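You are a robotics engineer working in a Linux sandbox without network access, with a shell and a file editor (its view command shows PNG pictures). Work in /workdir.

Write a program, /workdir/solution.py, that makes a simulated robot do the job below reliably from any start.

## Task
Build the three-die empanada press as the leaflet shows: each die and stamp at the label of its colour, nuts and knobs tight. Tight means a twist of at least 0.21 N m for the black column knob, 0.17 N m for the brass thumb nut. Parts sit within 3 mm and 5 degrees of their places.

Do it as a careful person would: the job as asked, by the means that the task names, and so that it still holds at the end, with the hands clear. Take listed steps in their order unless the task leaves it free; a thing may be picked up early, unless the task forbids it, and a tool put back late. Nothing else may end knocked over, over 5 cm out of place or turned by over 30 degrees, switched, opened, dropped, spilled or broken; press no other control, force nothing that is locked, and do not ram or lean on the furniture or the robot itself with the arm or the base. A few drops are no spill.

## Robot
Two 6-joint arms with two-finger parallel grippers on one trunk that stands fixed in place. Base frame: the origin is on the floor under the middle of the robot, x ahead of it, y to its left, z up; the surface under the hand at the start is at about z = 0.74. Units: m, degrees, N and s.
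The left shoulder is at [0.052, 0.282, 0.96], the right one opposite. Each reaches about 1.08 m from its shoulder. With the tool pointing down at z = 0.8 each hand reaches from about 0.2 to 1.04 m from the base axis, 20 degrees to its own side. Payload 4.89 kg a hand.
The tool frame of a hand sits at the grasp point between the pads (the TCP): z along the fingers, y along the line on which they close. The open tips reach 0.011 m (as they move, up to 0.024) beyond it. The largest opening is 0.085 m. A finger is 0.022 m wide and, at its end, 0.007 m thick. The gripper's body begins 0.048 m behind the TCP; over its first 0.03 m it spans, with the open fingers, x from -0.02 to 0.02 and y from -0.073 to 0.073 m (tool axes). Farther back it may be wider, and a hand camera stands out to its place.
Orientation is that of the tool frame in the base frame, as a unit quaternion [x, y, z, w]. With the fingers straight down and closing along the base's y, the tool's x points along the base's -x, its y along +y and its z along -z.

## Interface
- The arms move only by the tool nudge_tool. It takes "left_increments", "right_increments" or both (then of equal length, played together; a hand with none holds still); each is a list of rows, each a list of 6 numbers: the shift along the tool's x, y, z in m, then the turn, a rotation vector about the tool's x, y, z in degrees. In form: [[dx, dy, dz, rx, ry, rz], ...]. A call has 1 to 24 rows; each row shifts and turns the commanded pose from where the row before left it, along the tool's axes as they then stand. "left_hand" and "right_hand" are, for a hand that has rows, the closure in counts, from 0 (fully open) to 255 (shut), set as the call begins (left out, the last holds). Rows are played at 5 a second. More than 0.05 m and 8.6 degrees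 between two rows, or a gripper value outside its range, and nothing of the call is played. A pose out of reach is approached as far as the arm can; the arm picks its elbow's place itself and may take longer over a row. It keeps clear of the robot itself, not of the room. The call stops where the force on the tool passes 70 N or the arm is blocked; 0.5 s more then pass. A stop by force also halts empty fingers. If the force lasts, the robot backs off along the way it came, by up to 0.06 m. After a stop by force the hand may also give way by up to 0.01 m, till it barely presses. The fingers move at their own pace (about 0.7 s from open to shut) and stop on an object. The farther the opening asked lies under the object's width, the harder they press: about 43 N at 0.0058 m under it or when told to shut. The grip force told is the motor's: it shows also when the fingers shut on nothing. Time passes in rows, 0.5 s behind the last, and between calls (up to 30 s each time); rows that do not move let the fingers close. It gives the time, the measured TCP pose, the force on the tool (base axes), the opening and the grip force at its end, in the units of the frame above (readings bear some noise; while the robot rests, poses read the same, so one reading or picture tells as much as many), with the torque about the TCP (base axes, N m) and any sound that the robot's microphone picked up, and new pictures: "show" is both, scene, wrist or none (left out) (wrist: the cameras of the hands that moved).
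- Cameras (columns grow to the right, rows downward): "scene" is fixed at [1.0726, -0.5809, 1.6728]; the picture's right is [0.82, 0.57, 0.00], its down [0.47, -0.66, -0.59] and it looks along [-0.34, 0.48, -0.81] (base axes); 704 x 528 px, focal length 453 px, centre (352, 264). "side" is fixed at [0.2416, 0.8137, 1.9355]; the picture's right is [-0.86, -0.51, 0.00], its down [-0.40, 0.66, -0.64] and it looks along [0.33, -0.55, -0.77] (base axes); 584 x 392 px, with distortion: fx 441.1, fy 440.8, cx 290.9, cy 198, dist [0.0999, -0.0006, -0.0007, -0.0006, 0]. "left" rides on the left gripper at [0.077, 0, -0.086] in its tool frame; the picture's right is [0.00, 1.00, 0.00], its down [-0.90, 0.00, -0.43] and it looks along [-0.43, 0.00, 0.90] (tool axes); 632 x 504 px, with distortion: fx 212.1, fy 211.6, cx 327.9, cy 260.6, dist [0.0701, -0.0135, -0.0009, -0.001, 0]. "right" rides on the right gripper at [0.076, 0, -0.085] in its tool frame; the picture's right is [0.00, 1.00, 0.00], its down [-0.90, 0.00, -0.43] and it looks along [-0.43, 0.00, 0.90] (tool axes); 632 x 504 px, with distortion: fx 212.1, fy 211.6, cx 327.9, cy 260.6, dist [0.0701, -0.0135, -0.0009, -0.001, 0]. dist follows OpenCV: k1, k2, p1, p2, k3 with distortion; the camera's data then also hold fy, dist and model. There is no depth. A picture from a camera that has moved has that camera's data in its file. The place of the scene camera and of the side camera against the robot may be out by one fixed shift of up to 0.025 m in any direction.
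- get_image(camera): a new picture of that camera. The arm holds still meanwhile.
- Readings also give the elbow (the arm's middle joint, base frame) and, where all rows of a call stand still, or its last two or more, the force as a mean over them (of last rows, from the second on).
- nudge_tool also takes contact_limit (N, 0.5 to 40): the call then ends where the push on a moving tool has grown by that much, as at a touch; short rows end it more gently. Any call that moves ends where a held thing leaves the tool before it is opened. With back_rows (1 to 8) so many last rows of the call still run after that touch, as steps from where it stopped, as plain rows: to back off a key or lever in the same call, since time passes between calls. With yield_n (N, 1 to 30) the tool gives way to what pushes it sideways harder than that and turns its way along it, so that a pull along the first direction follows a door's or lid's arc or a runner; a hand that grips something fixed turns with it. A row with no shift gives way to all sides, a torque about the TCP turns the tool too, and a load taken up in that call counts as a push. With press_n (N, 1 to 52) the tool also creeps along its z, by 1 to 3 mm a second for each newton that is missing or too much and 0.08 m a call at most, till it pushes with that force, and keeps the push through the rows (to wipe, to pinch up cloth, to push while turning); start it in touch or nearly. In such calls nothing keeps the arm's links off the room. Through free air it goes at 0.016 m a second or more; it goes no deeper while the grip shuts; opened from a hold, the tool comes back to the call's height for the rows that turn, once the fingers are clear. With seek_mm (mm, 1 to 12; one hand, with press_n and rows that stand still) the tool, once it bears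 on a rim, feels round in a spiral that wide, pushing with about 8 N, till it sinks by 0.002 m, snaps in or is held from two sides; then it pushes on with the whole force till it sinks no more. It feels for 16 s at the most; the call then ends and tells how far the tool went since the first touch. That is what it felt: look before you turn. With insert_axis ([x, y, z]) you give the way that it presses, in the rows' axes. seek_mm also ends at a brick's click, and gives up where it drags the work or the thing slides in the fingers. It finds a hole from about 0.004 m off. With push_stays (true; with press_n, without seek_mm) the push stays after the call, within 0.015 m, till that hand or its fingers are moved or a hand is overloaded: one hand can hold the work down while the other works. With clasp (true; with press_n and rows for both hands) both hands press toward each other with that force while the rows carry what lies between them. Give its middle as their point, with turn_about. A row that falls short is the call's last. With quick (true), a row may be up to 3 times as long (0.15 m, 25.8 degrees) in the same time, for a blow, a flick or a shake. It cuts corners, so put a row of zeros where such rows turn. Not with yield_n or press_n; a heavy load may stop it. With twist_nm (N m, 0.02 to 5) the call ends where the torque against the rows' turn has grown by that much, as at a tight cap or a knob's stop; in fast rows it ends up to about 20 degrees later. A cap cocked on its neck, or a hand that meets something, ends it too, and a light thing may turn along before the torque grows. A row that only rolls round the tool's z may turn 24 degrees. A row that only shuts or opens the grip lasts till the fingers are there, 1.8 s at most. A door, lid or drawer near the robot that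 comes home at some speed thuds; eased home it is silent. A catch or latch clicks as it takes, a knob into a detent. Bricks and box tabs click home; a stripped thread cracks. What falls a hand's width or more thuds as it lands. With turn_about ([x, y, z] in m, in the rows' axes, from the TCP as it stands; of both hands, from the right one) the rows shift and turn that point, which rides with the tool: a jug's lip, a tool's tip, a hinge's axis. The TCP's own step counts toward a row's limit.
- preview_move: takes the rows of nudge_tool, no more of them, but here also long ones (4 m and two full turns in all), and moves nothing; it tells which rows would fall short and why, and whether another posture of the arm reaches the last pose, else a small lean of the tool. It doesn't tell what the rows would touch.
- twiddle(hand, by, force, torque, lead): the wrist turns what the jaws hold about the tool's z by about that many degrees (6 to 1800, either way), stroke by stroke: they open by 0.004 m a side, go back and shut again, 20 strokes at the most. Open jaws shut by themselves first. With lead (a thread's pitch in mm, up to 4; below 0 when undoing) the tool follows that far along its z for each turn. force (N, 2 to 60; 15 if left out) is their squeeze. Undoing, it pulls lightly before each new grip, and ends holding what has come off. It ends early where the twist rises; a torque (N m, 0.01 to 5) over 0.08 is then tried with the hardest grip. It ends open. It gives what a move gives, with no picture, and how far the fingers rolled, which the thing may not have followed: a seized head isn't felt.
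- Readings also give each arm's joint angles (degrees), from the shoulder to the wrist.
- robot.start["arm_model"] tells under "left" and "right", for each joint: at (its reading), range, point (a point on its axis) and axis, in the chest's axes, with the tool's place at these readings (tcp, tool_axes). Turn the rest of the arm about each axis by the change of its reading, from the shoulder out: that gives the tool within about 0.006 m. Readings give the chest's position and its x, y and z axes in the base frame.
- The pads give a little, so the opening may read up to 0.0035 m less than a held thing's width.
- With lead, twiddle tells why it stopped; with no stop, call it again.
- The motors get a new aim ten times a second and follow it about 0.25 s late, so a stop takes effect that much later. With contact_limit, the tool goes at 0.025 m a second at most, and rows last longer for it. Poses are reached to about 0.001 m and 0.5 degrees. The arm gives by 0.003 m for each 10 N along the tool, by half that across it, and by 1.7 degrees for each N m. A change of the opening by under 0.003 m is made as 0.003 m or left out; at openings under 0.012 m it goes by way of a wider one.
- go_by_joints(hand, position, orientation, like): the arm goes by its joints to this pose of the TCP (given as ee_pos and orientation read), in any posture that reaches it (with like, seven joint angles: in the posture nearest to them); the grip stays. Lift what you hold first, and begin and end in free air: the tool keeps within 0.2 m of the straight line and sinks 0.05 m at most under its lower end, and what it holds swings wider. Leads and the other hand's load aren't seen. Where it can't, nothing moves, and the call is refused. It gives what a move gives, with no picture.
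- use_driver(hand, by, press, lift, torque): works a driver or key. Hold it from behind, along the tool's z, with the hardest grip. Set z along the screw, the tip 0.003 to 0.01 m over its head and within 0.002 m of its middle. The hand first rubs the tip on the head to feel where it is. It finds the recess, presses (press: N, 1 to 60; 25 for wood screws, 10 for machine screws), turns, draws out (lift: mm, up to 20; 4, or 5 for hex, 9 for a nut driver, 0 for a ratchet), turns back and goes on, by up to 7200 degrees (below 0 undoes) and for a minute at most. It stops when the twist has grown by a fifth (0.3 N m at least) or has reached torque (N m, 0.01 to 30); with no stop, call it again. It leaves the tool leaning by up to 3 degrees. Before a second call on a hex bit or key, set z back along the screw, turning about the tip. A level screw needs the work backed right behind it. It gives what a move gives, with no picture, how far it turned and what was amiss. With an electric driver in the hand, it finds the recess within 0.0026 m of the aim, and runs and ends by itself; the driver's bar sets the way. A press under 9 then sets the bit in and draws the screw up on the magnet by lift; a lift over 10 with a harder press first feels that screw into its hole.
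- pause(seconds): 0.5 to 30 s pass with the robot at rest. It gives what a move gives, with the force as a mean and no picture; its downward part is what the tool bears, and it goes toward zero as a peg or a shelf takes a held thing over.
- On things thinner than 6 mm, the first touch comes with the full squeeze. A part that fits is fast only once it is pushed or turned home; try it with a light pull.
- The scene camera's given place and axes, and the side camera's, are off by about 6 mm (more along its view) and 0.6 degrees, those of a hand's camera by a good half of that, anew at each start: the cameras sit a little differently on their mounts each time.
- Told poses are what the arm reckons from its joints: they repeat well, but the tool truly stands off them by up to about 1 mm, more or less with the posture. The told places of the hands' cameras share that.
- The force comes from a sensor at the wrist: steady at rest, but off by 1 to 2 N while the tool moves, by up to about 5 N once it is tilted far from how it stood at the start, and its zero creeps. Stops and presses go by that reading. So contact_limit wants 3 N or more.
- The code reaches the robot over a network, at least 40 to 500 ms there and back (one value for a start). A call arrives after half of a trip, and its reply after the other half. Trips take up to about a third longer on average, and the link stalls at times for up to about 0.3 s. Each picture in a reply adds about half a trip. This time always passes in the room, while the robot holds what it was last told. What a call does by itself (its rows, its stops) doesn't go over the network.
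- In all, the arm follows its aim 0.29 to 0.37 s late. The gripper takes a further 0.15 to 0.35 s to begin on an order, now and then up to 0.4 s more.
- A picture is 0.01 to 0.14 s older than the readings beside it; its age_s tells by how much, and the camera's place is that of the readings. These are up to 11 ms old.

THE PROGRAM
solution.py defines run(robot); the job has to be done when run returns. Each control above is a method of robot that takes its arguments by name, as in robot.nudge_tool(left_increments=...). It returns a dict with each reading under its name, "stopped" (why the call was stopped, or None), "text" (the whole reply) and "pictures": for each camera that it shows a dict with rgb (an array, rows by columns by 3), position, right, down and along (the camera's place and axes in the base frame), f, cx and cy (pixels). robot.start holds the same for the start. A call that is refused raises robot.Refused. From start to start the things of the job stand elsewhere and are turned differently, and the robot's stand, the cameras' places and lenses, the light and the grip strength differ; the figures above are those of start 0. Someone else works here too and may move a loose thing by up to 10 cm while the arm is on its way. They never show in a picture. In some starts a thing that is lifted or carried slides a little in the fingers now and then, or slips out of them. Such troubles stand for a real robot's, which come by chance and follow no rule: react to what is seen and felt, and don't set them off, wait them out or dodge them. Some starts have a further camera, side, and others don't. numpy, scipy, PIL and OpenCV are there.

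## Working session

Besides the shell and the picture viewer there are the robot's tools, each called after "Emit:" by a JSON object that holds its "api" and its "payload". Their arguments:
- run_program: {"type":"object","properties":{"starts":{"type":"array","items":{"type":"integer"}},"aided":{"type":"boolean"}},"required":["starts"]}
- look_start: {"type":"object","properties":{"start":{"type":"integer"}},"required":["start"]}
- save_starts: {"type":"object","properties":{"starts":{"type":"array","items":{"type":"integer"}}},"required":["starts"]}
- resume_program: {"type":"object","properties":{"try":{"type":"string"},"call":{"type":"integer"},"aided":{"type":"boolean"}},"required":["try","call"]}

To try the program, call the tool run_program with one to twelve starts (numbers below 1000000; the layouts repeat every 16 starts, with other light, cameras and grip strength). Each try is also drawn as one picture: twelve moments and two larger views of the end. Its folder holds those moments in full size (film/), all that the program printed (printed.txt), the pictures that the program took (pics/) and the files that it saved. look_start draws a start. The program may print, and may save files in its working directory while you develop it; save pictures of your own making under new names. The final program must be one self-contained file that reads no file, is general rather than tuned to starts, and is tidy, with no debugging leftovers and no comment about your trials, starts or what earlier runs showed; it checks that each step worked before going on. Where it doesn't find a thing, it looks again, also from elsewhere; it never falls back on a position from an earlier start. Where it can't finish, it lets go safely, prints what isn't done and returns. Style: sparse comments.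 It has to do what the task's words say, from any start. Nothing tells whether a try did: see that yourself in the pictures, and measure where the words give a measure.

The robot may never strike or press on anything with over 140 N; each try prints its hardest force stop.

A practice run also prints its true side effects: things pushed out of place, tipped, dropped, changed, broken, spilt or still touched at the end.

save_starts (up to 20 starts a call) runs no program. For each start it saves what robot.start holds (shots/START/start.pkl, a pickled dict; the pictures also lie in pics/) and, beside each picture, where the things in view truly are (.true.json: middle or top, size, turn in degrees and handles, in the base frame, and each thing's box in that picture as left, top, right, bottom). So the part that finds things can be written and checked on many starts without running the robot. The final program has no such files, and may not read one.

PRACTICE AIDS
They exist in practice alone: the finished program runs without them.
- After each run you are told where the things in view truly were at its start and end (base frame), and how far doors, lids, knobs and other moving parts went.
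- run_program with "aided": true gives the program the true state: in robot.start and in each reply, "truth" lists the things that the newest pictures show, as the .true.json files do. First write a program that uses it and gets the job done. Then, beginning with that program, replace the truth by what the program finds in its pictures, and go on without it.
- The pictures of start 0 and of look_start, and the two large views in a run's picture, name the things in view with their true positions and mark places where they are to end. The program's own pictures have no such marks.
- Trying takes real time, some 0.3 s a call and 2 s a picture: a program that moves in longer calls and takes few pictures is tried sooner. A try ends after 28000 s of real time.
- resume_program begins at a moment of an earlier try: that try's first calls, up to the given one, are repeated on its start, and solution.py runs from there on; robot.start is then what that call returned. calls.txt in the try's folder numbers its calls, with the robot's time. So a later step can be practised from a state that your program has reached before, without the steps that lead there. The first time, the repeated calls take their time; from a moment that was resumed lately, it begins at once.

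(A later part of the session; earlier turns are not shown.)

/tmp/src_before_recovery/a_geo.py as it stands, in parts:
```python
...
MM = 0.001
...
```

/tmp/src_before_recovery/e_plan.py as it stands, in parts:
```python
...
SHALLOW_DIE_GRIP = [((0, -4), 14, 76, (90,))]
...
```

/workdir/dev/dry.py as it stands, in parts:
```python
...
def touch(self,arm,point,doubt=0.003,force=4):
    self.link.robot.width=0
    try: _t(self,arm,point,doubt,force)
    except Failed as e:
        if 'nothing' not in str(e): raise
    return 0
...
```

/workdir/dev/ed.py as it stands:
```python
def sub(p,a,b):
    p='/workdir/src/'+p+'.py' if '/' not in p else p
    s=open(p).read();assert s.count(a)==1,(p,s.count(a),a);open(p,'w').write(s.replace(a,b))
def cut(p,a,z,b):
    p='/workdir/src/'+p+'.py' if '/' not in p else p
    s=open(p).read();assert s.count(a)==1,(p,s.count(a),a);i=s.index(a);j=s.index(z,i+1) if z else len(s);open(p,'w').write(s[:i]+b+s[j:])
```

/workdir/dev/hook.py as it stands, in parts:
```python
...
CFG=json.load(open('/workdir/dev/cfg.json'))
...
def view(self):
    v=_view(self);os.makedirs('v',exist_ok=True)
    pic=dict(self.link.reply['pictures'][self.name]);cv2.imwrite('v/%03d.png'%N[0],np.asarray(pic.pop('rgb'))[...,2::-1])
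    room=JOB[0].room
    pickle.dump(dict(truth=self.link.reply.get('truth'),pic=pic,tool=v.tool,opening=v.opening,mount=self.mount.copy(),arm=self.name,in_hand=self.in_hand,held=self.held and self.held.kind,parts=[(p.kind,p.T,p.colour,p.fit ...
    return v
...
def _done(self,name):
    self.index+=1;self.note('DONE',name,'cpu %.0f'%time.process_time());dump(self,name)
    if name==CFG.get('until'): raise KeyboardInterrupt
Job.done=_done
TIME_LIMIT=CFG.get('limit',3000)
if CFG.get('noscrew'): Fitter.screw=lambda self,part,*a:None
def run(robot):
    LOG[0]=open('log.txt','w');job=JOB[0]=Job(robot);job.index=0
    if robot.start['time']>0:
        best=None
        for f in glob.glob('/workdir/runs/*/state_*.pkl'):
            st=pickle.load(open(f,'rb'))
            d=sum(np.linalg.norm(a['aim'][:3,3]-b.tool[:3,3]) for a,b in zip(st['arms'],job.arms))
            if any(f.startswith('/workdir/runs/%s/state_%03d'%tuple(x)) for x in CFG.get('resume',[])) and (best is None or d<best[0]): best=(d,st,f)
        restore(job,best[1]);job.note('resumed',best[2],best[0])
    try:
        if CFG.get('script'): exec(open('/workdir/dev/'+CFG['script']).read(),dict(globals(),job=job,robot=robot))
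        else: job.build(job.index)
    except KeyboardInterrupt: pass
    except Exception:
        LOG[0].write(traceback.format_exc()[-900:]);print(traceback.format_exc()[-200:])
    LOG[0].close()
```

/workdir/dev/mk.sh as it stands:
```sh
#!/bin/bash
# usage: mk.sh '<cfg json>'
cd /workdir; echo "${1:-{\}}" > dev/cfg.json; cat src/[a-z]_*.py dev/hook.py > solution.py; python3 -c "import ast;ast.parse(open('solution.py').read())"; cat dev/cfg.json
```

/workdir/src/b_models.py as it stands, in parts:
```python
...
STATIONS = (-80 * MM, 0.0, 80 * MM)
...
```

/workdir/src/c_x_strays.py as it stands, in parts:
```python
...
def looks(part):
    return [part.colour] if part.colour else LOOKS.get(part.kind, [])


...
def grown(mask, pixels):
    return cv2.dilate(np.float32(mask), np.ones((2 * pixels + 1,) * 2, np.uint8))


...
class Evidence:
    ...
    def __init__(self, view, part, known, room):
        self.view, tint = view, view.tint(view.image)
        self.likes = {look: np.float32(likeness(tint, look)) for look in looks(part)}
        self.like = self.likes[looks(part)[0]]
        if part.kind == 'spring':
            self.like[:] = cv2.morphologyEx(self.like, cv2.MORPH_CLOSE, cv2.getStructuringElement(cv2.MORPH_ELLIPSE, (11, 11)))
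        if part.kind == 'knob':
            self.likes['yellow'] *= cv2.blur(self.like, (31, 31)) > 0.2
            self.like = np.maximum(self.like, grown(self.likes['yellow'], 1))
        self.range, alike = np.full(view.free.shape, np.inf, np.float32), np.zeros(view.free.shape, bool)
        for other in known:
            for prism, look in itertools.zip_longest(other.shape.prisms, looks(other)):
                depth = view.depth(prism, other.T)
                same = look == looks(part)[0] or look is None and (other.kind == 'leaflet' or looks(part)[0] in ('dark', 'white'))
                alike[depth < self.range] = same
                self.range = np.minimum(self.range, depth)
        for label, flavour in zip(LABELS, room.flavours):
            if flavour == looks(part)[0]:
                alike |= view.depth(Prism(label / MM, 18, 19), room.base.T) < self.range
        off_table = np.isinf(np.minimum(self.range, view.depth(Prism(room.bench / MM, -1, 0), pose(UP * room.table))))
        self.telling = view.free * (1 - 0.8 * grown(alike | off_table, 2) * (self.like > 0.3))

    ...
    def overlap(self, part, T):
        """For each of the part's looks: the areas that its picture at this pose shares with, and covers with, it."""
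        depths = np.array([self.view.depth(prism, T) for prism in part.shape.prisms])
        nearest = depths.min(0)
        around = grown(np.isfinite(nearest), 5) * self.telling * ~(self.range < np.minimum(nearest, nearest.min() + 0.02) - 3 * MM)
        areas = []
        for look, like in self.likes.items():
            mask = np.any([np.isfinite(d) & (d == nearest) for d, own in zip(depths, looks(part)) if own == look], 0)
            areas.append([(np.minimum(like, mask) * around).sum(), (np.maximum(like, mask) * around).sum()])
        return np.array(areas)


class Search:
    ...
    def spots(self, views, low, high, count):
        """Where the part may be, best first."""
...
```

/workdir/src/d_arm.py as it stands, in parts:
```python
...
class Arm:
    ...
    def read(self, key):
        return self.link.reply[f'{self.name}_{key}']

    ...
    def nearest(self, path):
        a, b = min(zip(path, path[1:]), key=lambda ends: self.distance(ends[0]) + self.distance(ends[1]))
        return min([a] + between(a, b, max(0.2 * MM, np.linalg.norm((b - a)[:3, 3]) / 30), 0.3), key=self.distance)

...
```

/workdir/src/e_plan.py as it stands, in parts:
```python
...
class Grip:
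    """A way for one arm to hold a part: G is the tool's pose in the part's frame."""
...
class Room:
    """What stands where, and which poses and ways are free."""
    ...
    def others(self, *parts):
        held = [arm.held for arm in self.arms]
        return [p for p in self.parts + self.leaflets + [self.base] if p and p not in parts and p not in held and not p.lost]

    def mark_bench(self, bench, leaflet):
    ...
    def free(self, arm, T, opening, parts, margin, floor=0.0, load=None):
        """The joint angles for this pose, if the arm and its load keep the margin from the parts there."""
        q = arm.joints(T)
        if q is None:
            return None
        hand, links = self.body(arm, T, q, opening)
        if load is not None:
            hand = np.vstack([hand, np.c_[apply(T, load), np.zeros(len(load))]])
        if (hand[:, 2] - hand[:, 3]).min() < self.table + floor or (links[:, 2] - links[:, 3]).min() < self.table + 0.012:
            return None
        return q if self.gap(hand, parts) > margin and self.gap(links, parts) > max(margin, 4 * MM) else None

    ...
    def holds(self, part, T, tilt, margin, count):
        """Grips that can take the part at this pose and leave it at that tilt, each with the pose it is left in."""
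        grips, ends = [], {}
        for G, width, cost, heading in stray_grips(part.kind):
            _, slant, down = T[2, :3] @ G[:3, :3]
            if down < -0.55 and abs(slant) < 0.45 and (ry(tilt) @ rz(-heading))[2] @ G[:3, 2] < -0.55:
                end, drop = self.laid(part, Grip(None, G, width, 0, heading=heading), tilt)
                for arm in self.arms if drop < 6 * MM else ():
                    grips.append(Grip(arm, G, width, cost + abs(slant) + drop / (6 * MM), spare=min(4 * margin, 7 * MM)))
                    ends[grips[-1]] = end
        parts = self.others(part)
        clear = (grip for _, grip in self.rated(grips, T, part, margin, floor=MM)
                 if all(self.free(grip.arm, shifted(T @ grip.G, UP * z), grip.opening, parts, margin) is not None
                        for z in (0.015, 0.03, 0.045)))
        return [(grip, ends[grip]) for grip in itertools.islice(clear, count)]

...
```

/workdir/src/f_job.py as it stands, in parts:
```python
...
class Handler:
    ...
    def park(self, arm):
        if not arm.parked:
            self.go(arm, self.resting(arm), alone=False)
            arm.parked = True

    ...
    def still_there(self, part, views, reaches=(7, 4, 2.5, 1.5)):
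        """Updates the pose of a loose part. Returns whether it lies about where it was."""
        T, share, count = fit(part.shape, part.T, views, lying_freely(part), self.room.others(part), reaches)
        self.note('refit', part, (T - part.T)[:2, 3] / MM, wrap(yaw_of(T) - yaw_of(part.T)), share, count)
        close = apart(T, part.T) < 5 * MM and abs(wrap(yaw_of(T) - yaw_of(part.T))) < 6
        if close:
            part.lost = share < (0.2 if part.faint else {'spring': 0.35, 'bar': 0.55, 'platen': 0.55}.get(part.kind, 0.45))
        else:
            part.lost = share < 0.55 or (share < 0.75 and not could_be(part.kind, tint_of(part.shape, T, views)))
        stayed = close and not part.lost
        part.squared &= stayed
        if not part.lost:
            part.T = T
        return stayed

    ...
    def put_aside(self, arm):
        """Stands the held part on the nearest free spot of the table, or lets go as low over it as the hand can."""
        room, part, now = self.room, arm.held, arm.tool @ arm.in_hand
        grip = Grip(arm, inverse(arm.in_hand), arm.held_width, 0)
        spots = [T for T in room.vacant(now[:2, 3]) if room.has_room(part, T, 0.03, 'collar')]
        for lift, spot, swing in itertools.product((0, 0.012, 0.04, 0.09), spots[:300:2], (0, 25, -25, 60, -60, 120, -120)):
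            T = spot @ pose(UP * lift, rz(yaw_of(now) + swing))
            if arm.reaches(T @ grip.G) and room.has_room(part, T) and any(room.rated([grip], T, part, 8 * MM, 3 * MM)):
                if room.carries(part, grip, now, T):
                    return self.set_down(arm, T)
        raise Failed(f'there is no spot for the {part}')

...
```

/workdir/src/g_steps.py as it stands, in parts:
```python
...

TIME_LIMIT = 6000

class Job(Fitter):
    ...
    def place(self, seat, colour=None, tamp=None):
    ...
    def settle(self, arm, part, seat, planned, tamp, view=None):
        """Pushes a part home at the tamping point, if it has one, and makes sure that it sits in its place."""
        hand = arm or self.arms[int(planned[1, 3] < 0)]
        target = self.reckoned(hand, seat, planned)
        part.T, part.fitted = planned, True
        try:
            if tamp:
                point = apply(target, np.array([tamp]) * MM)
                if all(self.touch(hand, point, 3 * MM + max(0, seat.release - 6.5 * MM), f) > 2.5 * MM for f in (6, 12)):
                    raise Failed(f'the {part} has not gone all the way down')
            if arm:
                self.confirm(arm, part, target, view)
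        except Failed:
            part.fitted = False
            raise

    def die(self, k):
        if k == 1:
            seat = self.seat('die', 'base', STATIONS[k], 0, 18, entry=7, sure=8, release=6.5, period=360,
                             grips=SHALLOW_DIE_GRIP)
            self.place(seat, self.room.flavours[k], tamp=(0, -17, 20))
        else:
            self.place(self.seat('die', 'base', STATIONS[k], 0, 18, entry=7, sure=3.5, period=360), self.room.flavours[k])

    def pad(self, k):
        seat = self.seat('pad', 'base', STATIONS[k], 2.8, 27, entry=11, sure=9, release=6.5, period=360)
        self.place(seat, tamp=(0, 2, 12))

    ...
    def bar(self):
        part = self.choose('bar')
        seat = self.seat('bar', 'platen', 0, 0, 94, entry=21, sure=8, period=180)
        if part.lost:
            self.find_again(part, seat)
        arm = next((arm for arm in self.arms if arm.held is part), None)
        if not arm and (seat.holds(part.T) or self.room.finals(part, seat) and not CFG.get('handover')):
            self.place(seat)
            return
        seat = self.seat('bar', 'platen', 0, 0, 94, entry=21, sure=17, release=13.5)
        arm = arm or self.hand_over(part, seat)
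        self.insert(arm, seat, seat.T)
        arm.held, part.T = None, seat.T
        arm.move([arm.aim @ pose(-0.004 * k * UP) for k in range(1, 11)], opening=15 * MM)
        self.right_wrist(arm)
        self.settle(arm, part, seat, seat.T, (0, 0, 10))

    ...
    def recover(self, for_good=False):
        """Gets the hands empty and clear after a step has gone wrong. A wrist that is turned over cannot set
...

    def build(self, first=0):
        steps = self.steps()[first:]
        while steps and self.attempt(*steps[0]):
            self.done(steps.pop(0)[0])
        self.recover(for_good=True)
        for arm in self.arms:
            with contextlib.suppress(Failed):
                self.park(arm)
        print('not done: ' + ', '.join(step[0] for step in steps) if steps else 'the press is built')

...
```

```bash
cd /workdir; cat > /tmp/e.py <<'EOF'
exec(open('/workdir/dev/ed.py').read())
sub('c_x_strays',"""            self.like[:] = cv2.morphologyEx(self.like, cv2.MORPH_CLOSE, cv2.getStructuringElement(cv2.MORPH_ELLIPSE, (11, 11)))
""","""            disc = cv2.getStructuringElement(cv2.MORPH_ELLIPSE, (11, 11))
            self.like[:] = cv2.morphologyEx(self.like, cv2.MORPH_CLOSE, disc)
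""")
sub('c_x_strays',"""        for other in known:
            for prism, look in itertools.zip_longest(other.shape.prisms, looks(other)):
                depth = view.depth(prism, other.T)
                same = look == looks(part)[0] or look is None and (other.kind == 'leaflet' or looks(part)[0] in ('dark', 'white'))
""","""        own = looks(part)[0]
        for other in known:
            for prism, look in itertools.zip_longest(other.shape.prisms, looks(other)):
                depth = view.depth(prism, other.T)
                same = look == own or look is None and (other.kind == 'leaflet' or own in ('dark', 'white'))
""")
sub('c_x_strays',"            if flavour == looks(part)[0]:","            if flavour == own:")
sub('c_x_strays',"""        around = grown(np.isfinite(nearest), 5) * self.telling * ~(self.range < np.minimum(nearest, nearest.min() + 0.02) - 3 * MM)
""","""        covered = self.range < np.minimum(nearest, nearest.min() + 0.02) - 3 * MM
        around = grown(np.isfinite(nearest), 5) * self.telling * ~covered
""")
sub('e_plan',"""        held = [arm.held for arm in self.arms]
        return [p for p in self.parts + self.leaflets + [self.base] if p and p not in parts and p not in held and not p.lost]
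""","""        parts += tuple(arm.held for arm in self.arms)
        return [p for p in self.parts + self.leaflets + [self.base] if p and p not in parts and not p.lost]
""")
sub('e_plan',"""        if (hand[:, 2] - hand[:, 3]).min() < self.table + floor or (links[:, 2] - links[:, 3]).min() < self.table + 0.012:
""","""        if any((b[:, 2] - b[:, 3]).min() < self.table + least for b, least in ((hand, floor), (links, 0.012))):
""")
sub('e_plan',"""                    grips.append(Grip(arm, G, width, cost + abs(slant) + drop / (6 * MM), spare=min(4 * margin, 7 * MM)))
""","""                    grips.append(Grip(arm, G, width, cost + abs(slant) + drop / (6 * MM), spare=spare))
""")
sub('e_plan',"        grips, ends = [], {}\n","        grips, ends, spare = [], {}, min(4 * margin, 7 * MM)\n")
sub('f_job',"""            part.lost = share < (0.2 if part.faint else {'spring': 0.35, 'bar': 0.55, 'platen': 0.55}.get(part.kind, 0.45))
""","""            usual = {'spring': 0.35, 'bar': 0.55, 'platen': 0.55}.get(part.kind, 0.45)
            part.lost = share < (0.2 if part.faint else usual)
""")
sub('f_job',"""        for lift, spot, swing in itertools.product((0, 0.012, 0.04, 0.09), spots[:300:2], (0, 25, -25, 60, -60, 120, -120)):
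""","""        swings = (0, 25, -25, 60, -60, 120, -120)
        for lift, spot, swing in itertools.product((0, 0.012, 0.04, 0.09), spots[:300:2], swings):
""")
sub('g_steps',"""                if all(self.touch(hand, point, 3 * MM + max(0, seat.release - 6.5 * MM), f) > 2.5 * MM for f in (6, 12)):
""","""                doubt = 3 * MM + max(0, seat.release - 6.5 * MM)
                if all(self.touch(hand, point, doubt, force) > 2.5 * MM for force in (6, 12)):
""")
cut('g_steps',"        if k == 1:\n            seat = self.seat('die'","    def pad(","""        if k == 1:
            seat = self.seat('die', 'base', STATIONS[k], 0, 18, entry=7, sure=8, release=6.5, period=360,
                             grips=SHALLOW_DIE_GRIP)
            self.place(seat, self.room.flavours[k], tamp=(0, -17, 20))
        else:
            seat = self.seat('die', 'base', STATIONS[k], 0, 18, entry=7, sure=3.5, period=360)
            self.place(seat, self.room.flavours[k])

""")
sub('g_steps'," and not CFG.get('handover')","")
cut('g_steps',"    def build(self, first=0):","\n\ndef run(","""    def build(self):
        steps = self.steps()
        while steps and self.attempt(*steps[0]):
            steps.pop(0)
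        self.recover(for_good=True)
        for arm in self.arms:
            with contextlib.suppress(Failed):
                self.park(arm)
        print('not done: ' + ', '.join(step[0] for step in steps) if steps else 'the press is built')
""")
sub('g_steps',"TIME_LIMIT = 6000","TIME_LIMIT = 4500")
h='/workdir/dev/hook.py'
sub(h,"Job.done=_done\n","""_steps,_attempt=Job.steps,Job.attempt
Job.steps=lambda self:_steps(self)[self.index:]
def attempt(self,name,*a):
    ok=_attempt(self,name,*a)
    if ok: _done(self,name)
    return ok
Job.attempt=attempt
if CFG.get('handover'):
    _finals=Room.finals
    Room.finals=lambda self,part,seat:[] if part.kind=='bar' and seat.support=='platen' else _finals(self,part,seat)
""")
sub(h,"job.build(job.index)","job.build()")
EOF
python3 /tmp/e.py; cat dev/dry.py; cat dev/off.py; cat dev/fake.py | head -80
```

```text
exec(open('fake.py').read())
exec(open('off.py').read().split("def mount_tool")[0].split('\n')[0]);src=open('off.py').read();exec(src[src.index('def truth('):src.index('def draw(')])
B=pickle.load(open('bases.pkl','rb'))
LF=pickle.load(open('leaflets.pkl','rb'))
class Dry(Job):
    def survey(self):
        r=self.room;r.base=Part('base',pose([*B[S%16],0.74],rz(-90)));r.base.fitted=True;r.parts=truth(S);r.flavours=FLAVOURS
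        rng=np.random.default_rng(S)
        if S>=16:
            for p in r.parts:
                if p.kind!='platen' and p.kind!='bar': p.T=p.T@pose(R=rz(rng.uniform(0,360)))
        r.mark_bench(np.float32(rectangle(0.7,1.2,*B[S%16])),Part('leaflet',r.base.T@LF.get(S%16,(pose([0,0.1,0]),))[0]@SIDEWAYS,fitted=True))
        for k in('nut','nut','knob'):
            while 1:
                p=Part(k,pose([rng.uniform(B[S%16][0]-0.3,0.95),rng.uniform(-0.45,-0.05),0.74]))
                if not any(clash(p,o,0.03) for o in r.others()): break
            r.parts.append(p)
        r.mark_bench(np.float32(rectangle(0.7,1.2,*B[S%16])),Part('leaflet',r.base.T@LF.get(S%16,(pose([0,0.1,0]),))[0]@SIDEWAYS,fitted=True))
        for a in self.arms: a.frames['base']=r.base.T
    def note(self,*w):
        if w[0]=='right': self.log.append('RIGHT')
        if w[0]=='plan': self.log.append('%s:%s%d/%d%s'%(w[1].kind[:2],w[2][0][0],w[2][3],w[2][4]//180,'' if isinstance(w[4],str) else '*')+('@%d'%w[3] if w[1].kind=='platen' else ''))
    def still_there(self,*a,**k): return True
    def neighbours_stayed(self,*a): return True
    def locate_platen(self,arm,*a): arm.frames['platen']=arm.frames['base']
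    def read_shank(self,part):
        arm=self.arms[int(part.T[1,3]<0)]
        for h in(-35,5):
            if not self.look_from(arm,part.T[:3,3]+0.075*UP,h*arm.side,35,0): self.log.append('NOLOOK')
        part.squared=True
    def screw(self,part,seat,travel,*a):
        g=self.room.stroke(part,shifted(part.T,-UP*travel));self.log.append('[%s%d/%d]'%(g[0].arm.name[0],np.degrees(np.arccos(-g[0].G[2,2])),8*len(g)-8))
        self.go(g[0].arm,shifted(part.T@g[0].G,UP*0.03),g[0].opening);part.T=shifted(part.T,-UP*travel)
    def hand_over(self,part,seat):
        self.log.append('HAND');return Job.hand_over(self,part,seat)
    def check_hold(self,*a): return True
    def sits(self,*a): return True
    def find_again(self,part,seat=None): self.log.append("FIND");part.lost=False
    def grasp(self,part,grip): self.link.robot.width=grip.width;Job.grasp(self,part,grip);self.link.robot.width=0.01
    def done(self,n): pass
Arm.view=lambda s:True
CFG={}
import os
fit=lambda sh,T,*a,**k:(T,1,1)
def feel(self,goal,limit=5,step=0.003,**o):
    self.play(between(self.aim,goal,step,2));return self.held is None and self.opening>0 and False
Arm.feel=feel
_t=Handler.touch
def touch(self,arm,point,doubt=0.003,force=4):
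    self.link.robot.width=0
    try: _t(self,arm,point,doubt,force)
    except Failed as e:
        if 'nothing' not in str(e): raise
    return 0
Handler.touch=touch
if __name__=='__main__':
  for S in map(int,sys.argv[1:]):
    f=Fake(pickle.load(open(f'/workdir/shots/{S%16}/start.pkl','rb')));j=Dry(f);j.log=[];t0=time.time()
    try: j.build()
    except Failed as e: j.log.append('FAIL '+str(e))
    print(S,'%.0fs rows %d calls %d'%(time.time()-t0,f.rows,f.calls),' '.join(j.log[next((i for i,l in enumerate(j.log) if l[:2]==os.environ.get('FROM','kn')),0):][:int(os.environ.get('N',99))]),flush=True)
import glob,json,pickle,sys,time,re
for f in sorted(glob.glob('/workdir/src/[a-c]_*.py')): exec(compile(open(f).read(),f,'exec'))
def mount_tool(arm):
    A=np.array([[0,1,0],[-0.903,0,-0.43],[-0.43,0,0.903]]).T;u,_,v=np.linalg.svd(A)
    return pose([0.0765,0,-0.0855],u@v)
def load(path,mount=None,w=0.085):
    c=json.load(open(path.replace('.png','.json')));c['rgb']=cv2.imread(path)[...,::-1].copy()
    u,_,v=np.linalg.svd(np.array([c['right'],c['down'],c['along']],float).T)
    tool=pose(c['position'],u@v)@inverse(mount_tool(0))
    return View(c,tool,w,np.zeros(6) if mount is None else mount)
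def truth(s):
    T={}
    for f in glob.glob(f'/workdir/shots/{s%16}/pics/*.true.json'):
        for t in json.load(open(f))['things']: T[(t['name'],tuple(t['centre']))]=t
    out=[]
    for t in T.values():
        n=t['name'].split();k={'platen':'platen'}.get(n[-1],n[-1])
        out.append(Part(k,pose([t['centre'][0],t['centre'][1],0.74],rz(t['yaw'])),n[0] if k in('die','stamp') else None))
    return out
def draw(v,parts,scale=2,close=False,im=None,col=(255,0,255)):
    if im is None: im=cv2.resize(v.rgb,None,fx=scale,fy=scale,interpolation=cv2.INTER_CUBIC)
    for p in parts:
        P,_=p.shape.edges_seen(apply(inverse(p.T),v.camera[:3,3]));P=apply(p.T,P)
        if not len(P): continue
        ok=v.shows(P,[o for o in parts if o is not p],close)
        for u in (v.project(P)[ok]+0.5)*scale-0.5: cv2.circle(im,tuple(int(round(x)) for x in u),1 if scale>2 else 0,col,-1)
    return im
def save(im,f='/tmp/m.png'): cv2.imwrite(f,im[...,::-1])
def grid(ims,cols):
    h=max(i.shape[0] for i in ims);w=max(i.shape[1] for i in ims);W=np.zeros((h*((len(ims)+cols-1)//cols),w*cols,3),np.uint8)
    for k,i in enumerate(ims): W[(k//cols)*h:(k//cols)*h+i.shape[0],(k%cols)*w:(k%cols)*w+i.shape[1]]=i
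    return W
def vload(run,n):
    d=pickle.load(open(f'/workdir/runs/{run}/v/{n:03d}.pkl','rb'));pic=dict(d['pic']);pic['rgb']=cv2.imread(f'/workdir/runs/{run}/v/{n:03d}.png')[...,::-1].copy()
    v=View(pic,d['tool'],d['opening'],d['mount'].copy());v.d=d;v.parts=[]
    for k,T,c,f in d['parts']:
        p=Part(k,T,c);p.fitted=f;v.parts.append(p)
    return v
def state(run,n=None):
    f=sorted(glob.glob(f'/workdir/runs/{run}/state_*.pkl'))
    return pickle.load(open(f[0] if n is None else f[n],'rb'))
def vnums(run): return [int(f[-7:-4]) for f in sorted(glob.glob(f'/workdir/runs/{run}/v/*.pkl'))]
def held(run,n,s=2,box=None):
    v=vload(run,n);p=Part(v.d['held'],v.tool@v.d['in_hand']);im=draw(v,[p],s,close=True)
    if box:
        u=v.project(apply(p.T,[p.shape.centre]))[0].astype(int);im=im[(u[1]-box)*s:(u[1]+box)*s,(u[0]-box)*s:(u[0]+box)*s]
    return im
# kinematic dry run of the planner on the true layouts
import glob,json,pickle,sys,time
for f in sorted(glob.glob('/workdir/src/[a-z]_*.py')): exec(compile(open(f).read(),f,'exec'))
class Fake:
    Refused=RuntimeError
    def __init__(s,st): s.start=dict(st);s.r=dict(st);s.rows=0;s.calls=0
    def nudge_tool(s,**k):
        r=s.r=dict(s.r);r['stopped']=None;s.calls+=1
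        for n,sg in (('left',1),('right',-1)):
            if n+'_increments' in k:
                T=s.__dict__.get(n,pose(r[n+'_ee_pos'],Rotation.from_quat(r[n+'_orientation']).as_matrix()));s.rows+=len(k[n+'_increments'])
                for row in k[n+'_increments']:
                    lim=3 if k.get('quick') else 1
                    assert np.linalg.norm(row[:3])<0.05*lim and np.linalg.norm(row[3:])<8.6*lim,row
                    T=T@pose(row[:3],from_rotvec(np.radians(row[3:])));q=joints_for(sg,T,s.__dict__.get(n+'f',False))
                    if q is None: print('  IK!',n,T[:3,3].round(3))
                    else:
                        if abs(q[6]-r[n+'_joint angles'][6])>40: print('  JUMP',n,q,r[n+'_joint angles'])
                        r[n+'_joint angles']=q
                s.__dict__[n]=T;r[n+'_ee_pos']=T[:3,3];r[n+'_orientation']=Rotation.from_matrix(T[:3,:3]).as_quat()
                if n+'_hand' in k: r[n+'_grip_width']=s.width if k[n+'_hand']==255 else 0.085*(1-k[n+'_hand']/255)
        return r
    def go_by_joints(s,hand,position,orientation,like):
        r=s.r=dict(s.r);s.__dict__[hand]=pose(position,Rotation.from_quat(orientation).as_matrix());s.__dict__[hand+'f']=like[5]<0
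        r[hand+'_ee_pos']=position;r[hand+'_orientation']=orientation;r[hand+'_joint angles']=like;return r
```

```bash
cd /workdir; cat > dev/final.py <<'EOF'
# builds the clean solution from src: no logging, no hooks
import ast,glob,re,sys,collections
s=''.join(open(f).read() for f in sorted(glob.glob('/workdir/src/[a-z]_*.py')))
lines=s.split('\n');drop=set()
for n in ast.walk(ast.parse(s)):
    if isinstance(n,ast.Expr) and isinstance(n.value,ast.Call) and getattr(n.value.func,'attr','')=='note': drop|=set(range(n.lineno-1,n.end_lineno))
    if isinstance(n,ast.FunctionDef) and n.name=='note': drop|=set(range(n.lineno-1,n.end_lineno+1))
    if isinstance(n,ast.Assign) and getattr(n.targets[0],'attr','')=='note': drop.add(n.lineno-1)
lines=[l for i,l in enumerate(lines) if i not in drop]
tree=ast.parse('\n'.join(lines))
for f in ast.walk(tree):
    if isinstance(f,ast.FunctionDef):
        names=[n for n in ast.walk(f) if isinstance(n,ast.Name)]
        used={n.id for n in names if isinstance(n.ctx,ast.Load)}
        for n in names:
            if isinstance(n.ctx,ast.Store) and n.id not in used and n.id!='_':
                print('unused local',f.name,n.id)
                l=lines[n.lineno-1];lines[n.lineno-1]=l[:n.col_offset]+'_'+l[n.end_col_offset:]
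        for a in f.args.args:
            if a.arg not in used and a.arg!='self': print('unused argument',f.name,a.arg)
s='\n'.join(lines);tree=ast.parse(s)
words=collections.Counter(re.findall(r'\w+',s))
for n in ast.walk(tree):
    if isinstance(n,(ast.FunctionDef,ast.ClassDef)) and words[n.name]<2 and n.name not in('run','__str__'): print('unused',n.name)
    if isinstance(n,ast.Name) and isinstance(n.ctx,ast.Store) and words[n.id]<2: print('unused',n.id)
    if isinstance(n,ast.Attribute) and isinstance(n.ctx,ast.Store) and words[n.attr]<2: print('unused attr',n.attr)
    if isinstance(n,ast.alias) and words[(n.asname or n.name)]<2: print('unused import',n.name)
for i,l in enumerate(lines):
    if len(l)>120: print('long',i+1)
assert 'note' not in words and 'CFG' not in words and 'open' not in {getattr(n,'id','') for n in ast.walk(tree)}
open(sys.argv[1] if len(sys.argv)>1 else '/workdir/solution.py','w').write(s);print(len(lines),'lines')
EOF
python3 dev/final.py /tmp/clean.py; cd dev; FROM=di timeout 500 python3 dry.py 0 2 14
```

```text
unused local still_there count
unused local read_shank count
unused local sits count
unused local hand_over count
2268 lines
the press is built
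0 29s rows 1876 calls 214 di:l45/1 di:l35/1* di:r45/1 di:r45/1 pa:l22/1 pa:l15/0 pa:r35/1 sp:l45/1 sp:l45/1 pl:l45/1@87 co:l45/1 co:r45/1 kn:r45/1 [l14/160] kn:r45/1 [r29/144] st:r45/1 st:l45/1 st:l45/1 ba:l45/1 nu:r45/1 [l29/136] nu:l45/1 [l47/120]
the press is built
2 29s rows 2054 calls 240 di:l47/0 di:l35/1 di:l35/1 pa:l35/1* pa:l45/1 pa:l10/1* pa:l45/1 pa:l45/1* pa:l30/0 sp:l45/1 sp:l45/1 pl:l45/1@93 co:l45/1 co:r45/1 kn:r22/1* kn:l45/1 [l29/136] kn:r45/1 [r47/96] st:l35/1 st:l35/1 st:r45/1 HAND ba:r35/1 nu:l45/1 [l29/120] nu:r45/1 [l47/112]
the press is built
14 22s rows 1964 calls 222 di:l47/0 di:l52/1 di:l47/0 pa:l45/1 pa:l47/0 pa:l47/0 sp:l45/1 sp:l52/1 pl:l45/1@98 co:r35/1* co:l45/1 co:r45/1 kn:l45/1 [l47/112] kn:r45/1 [r47/72] st:l45/1 st:l45/1 st:r45/1 HAND ba:r35/1 nu:l45/1 [l47/88] nu:r52/1 [l47/56]
```

```bash
cd /workdir; dev/mk.sh '{"limit":3200}'
```

```text
{"limit":3200}
```

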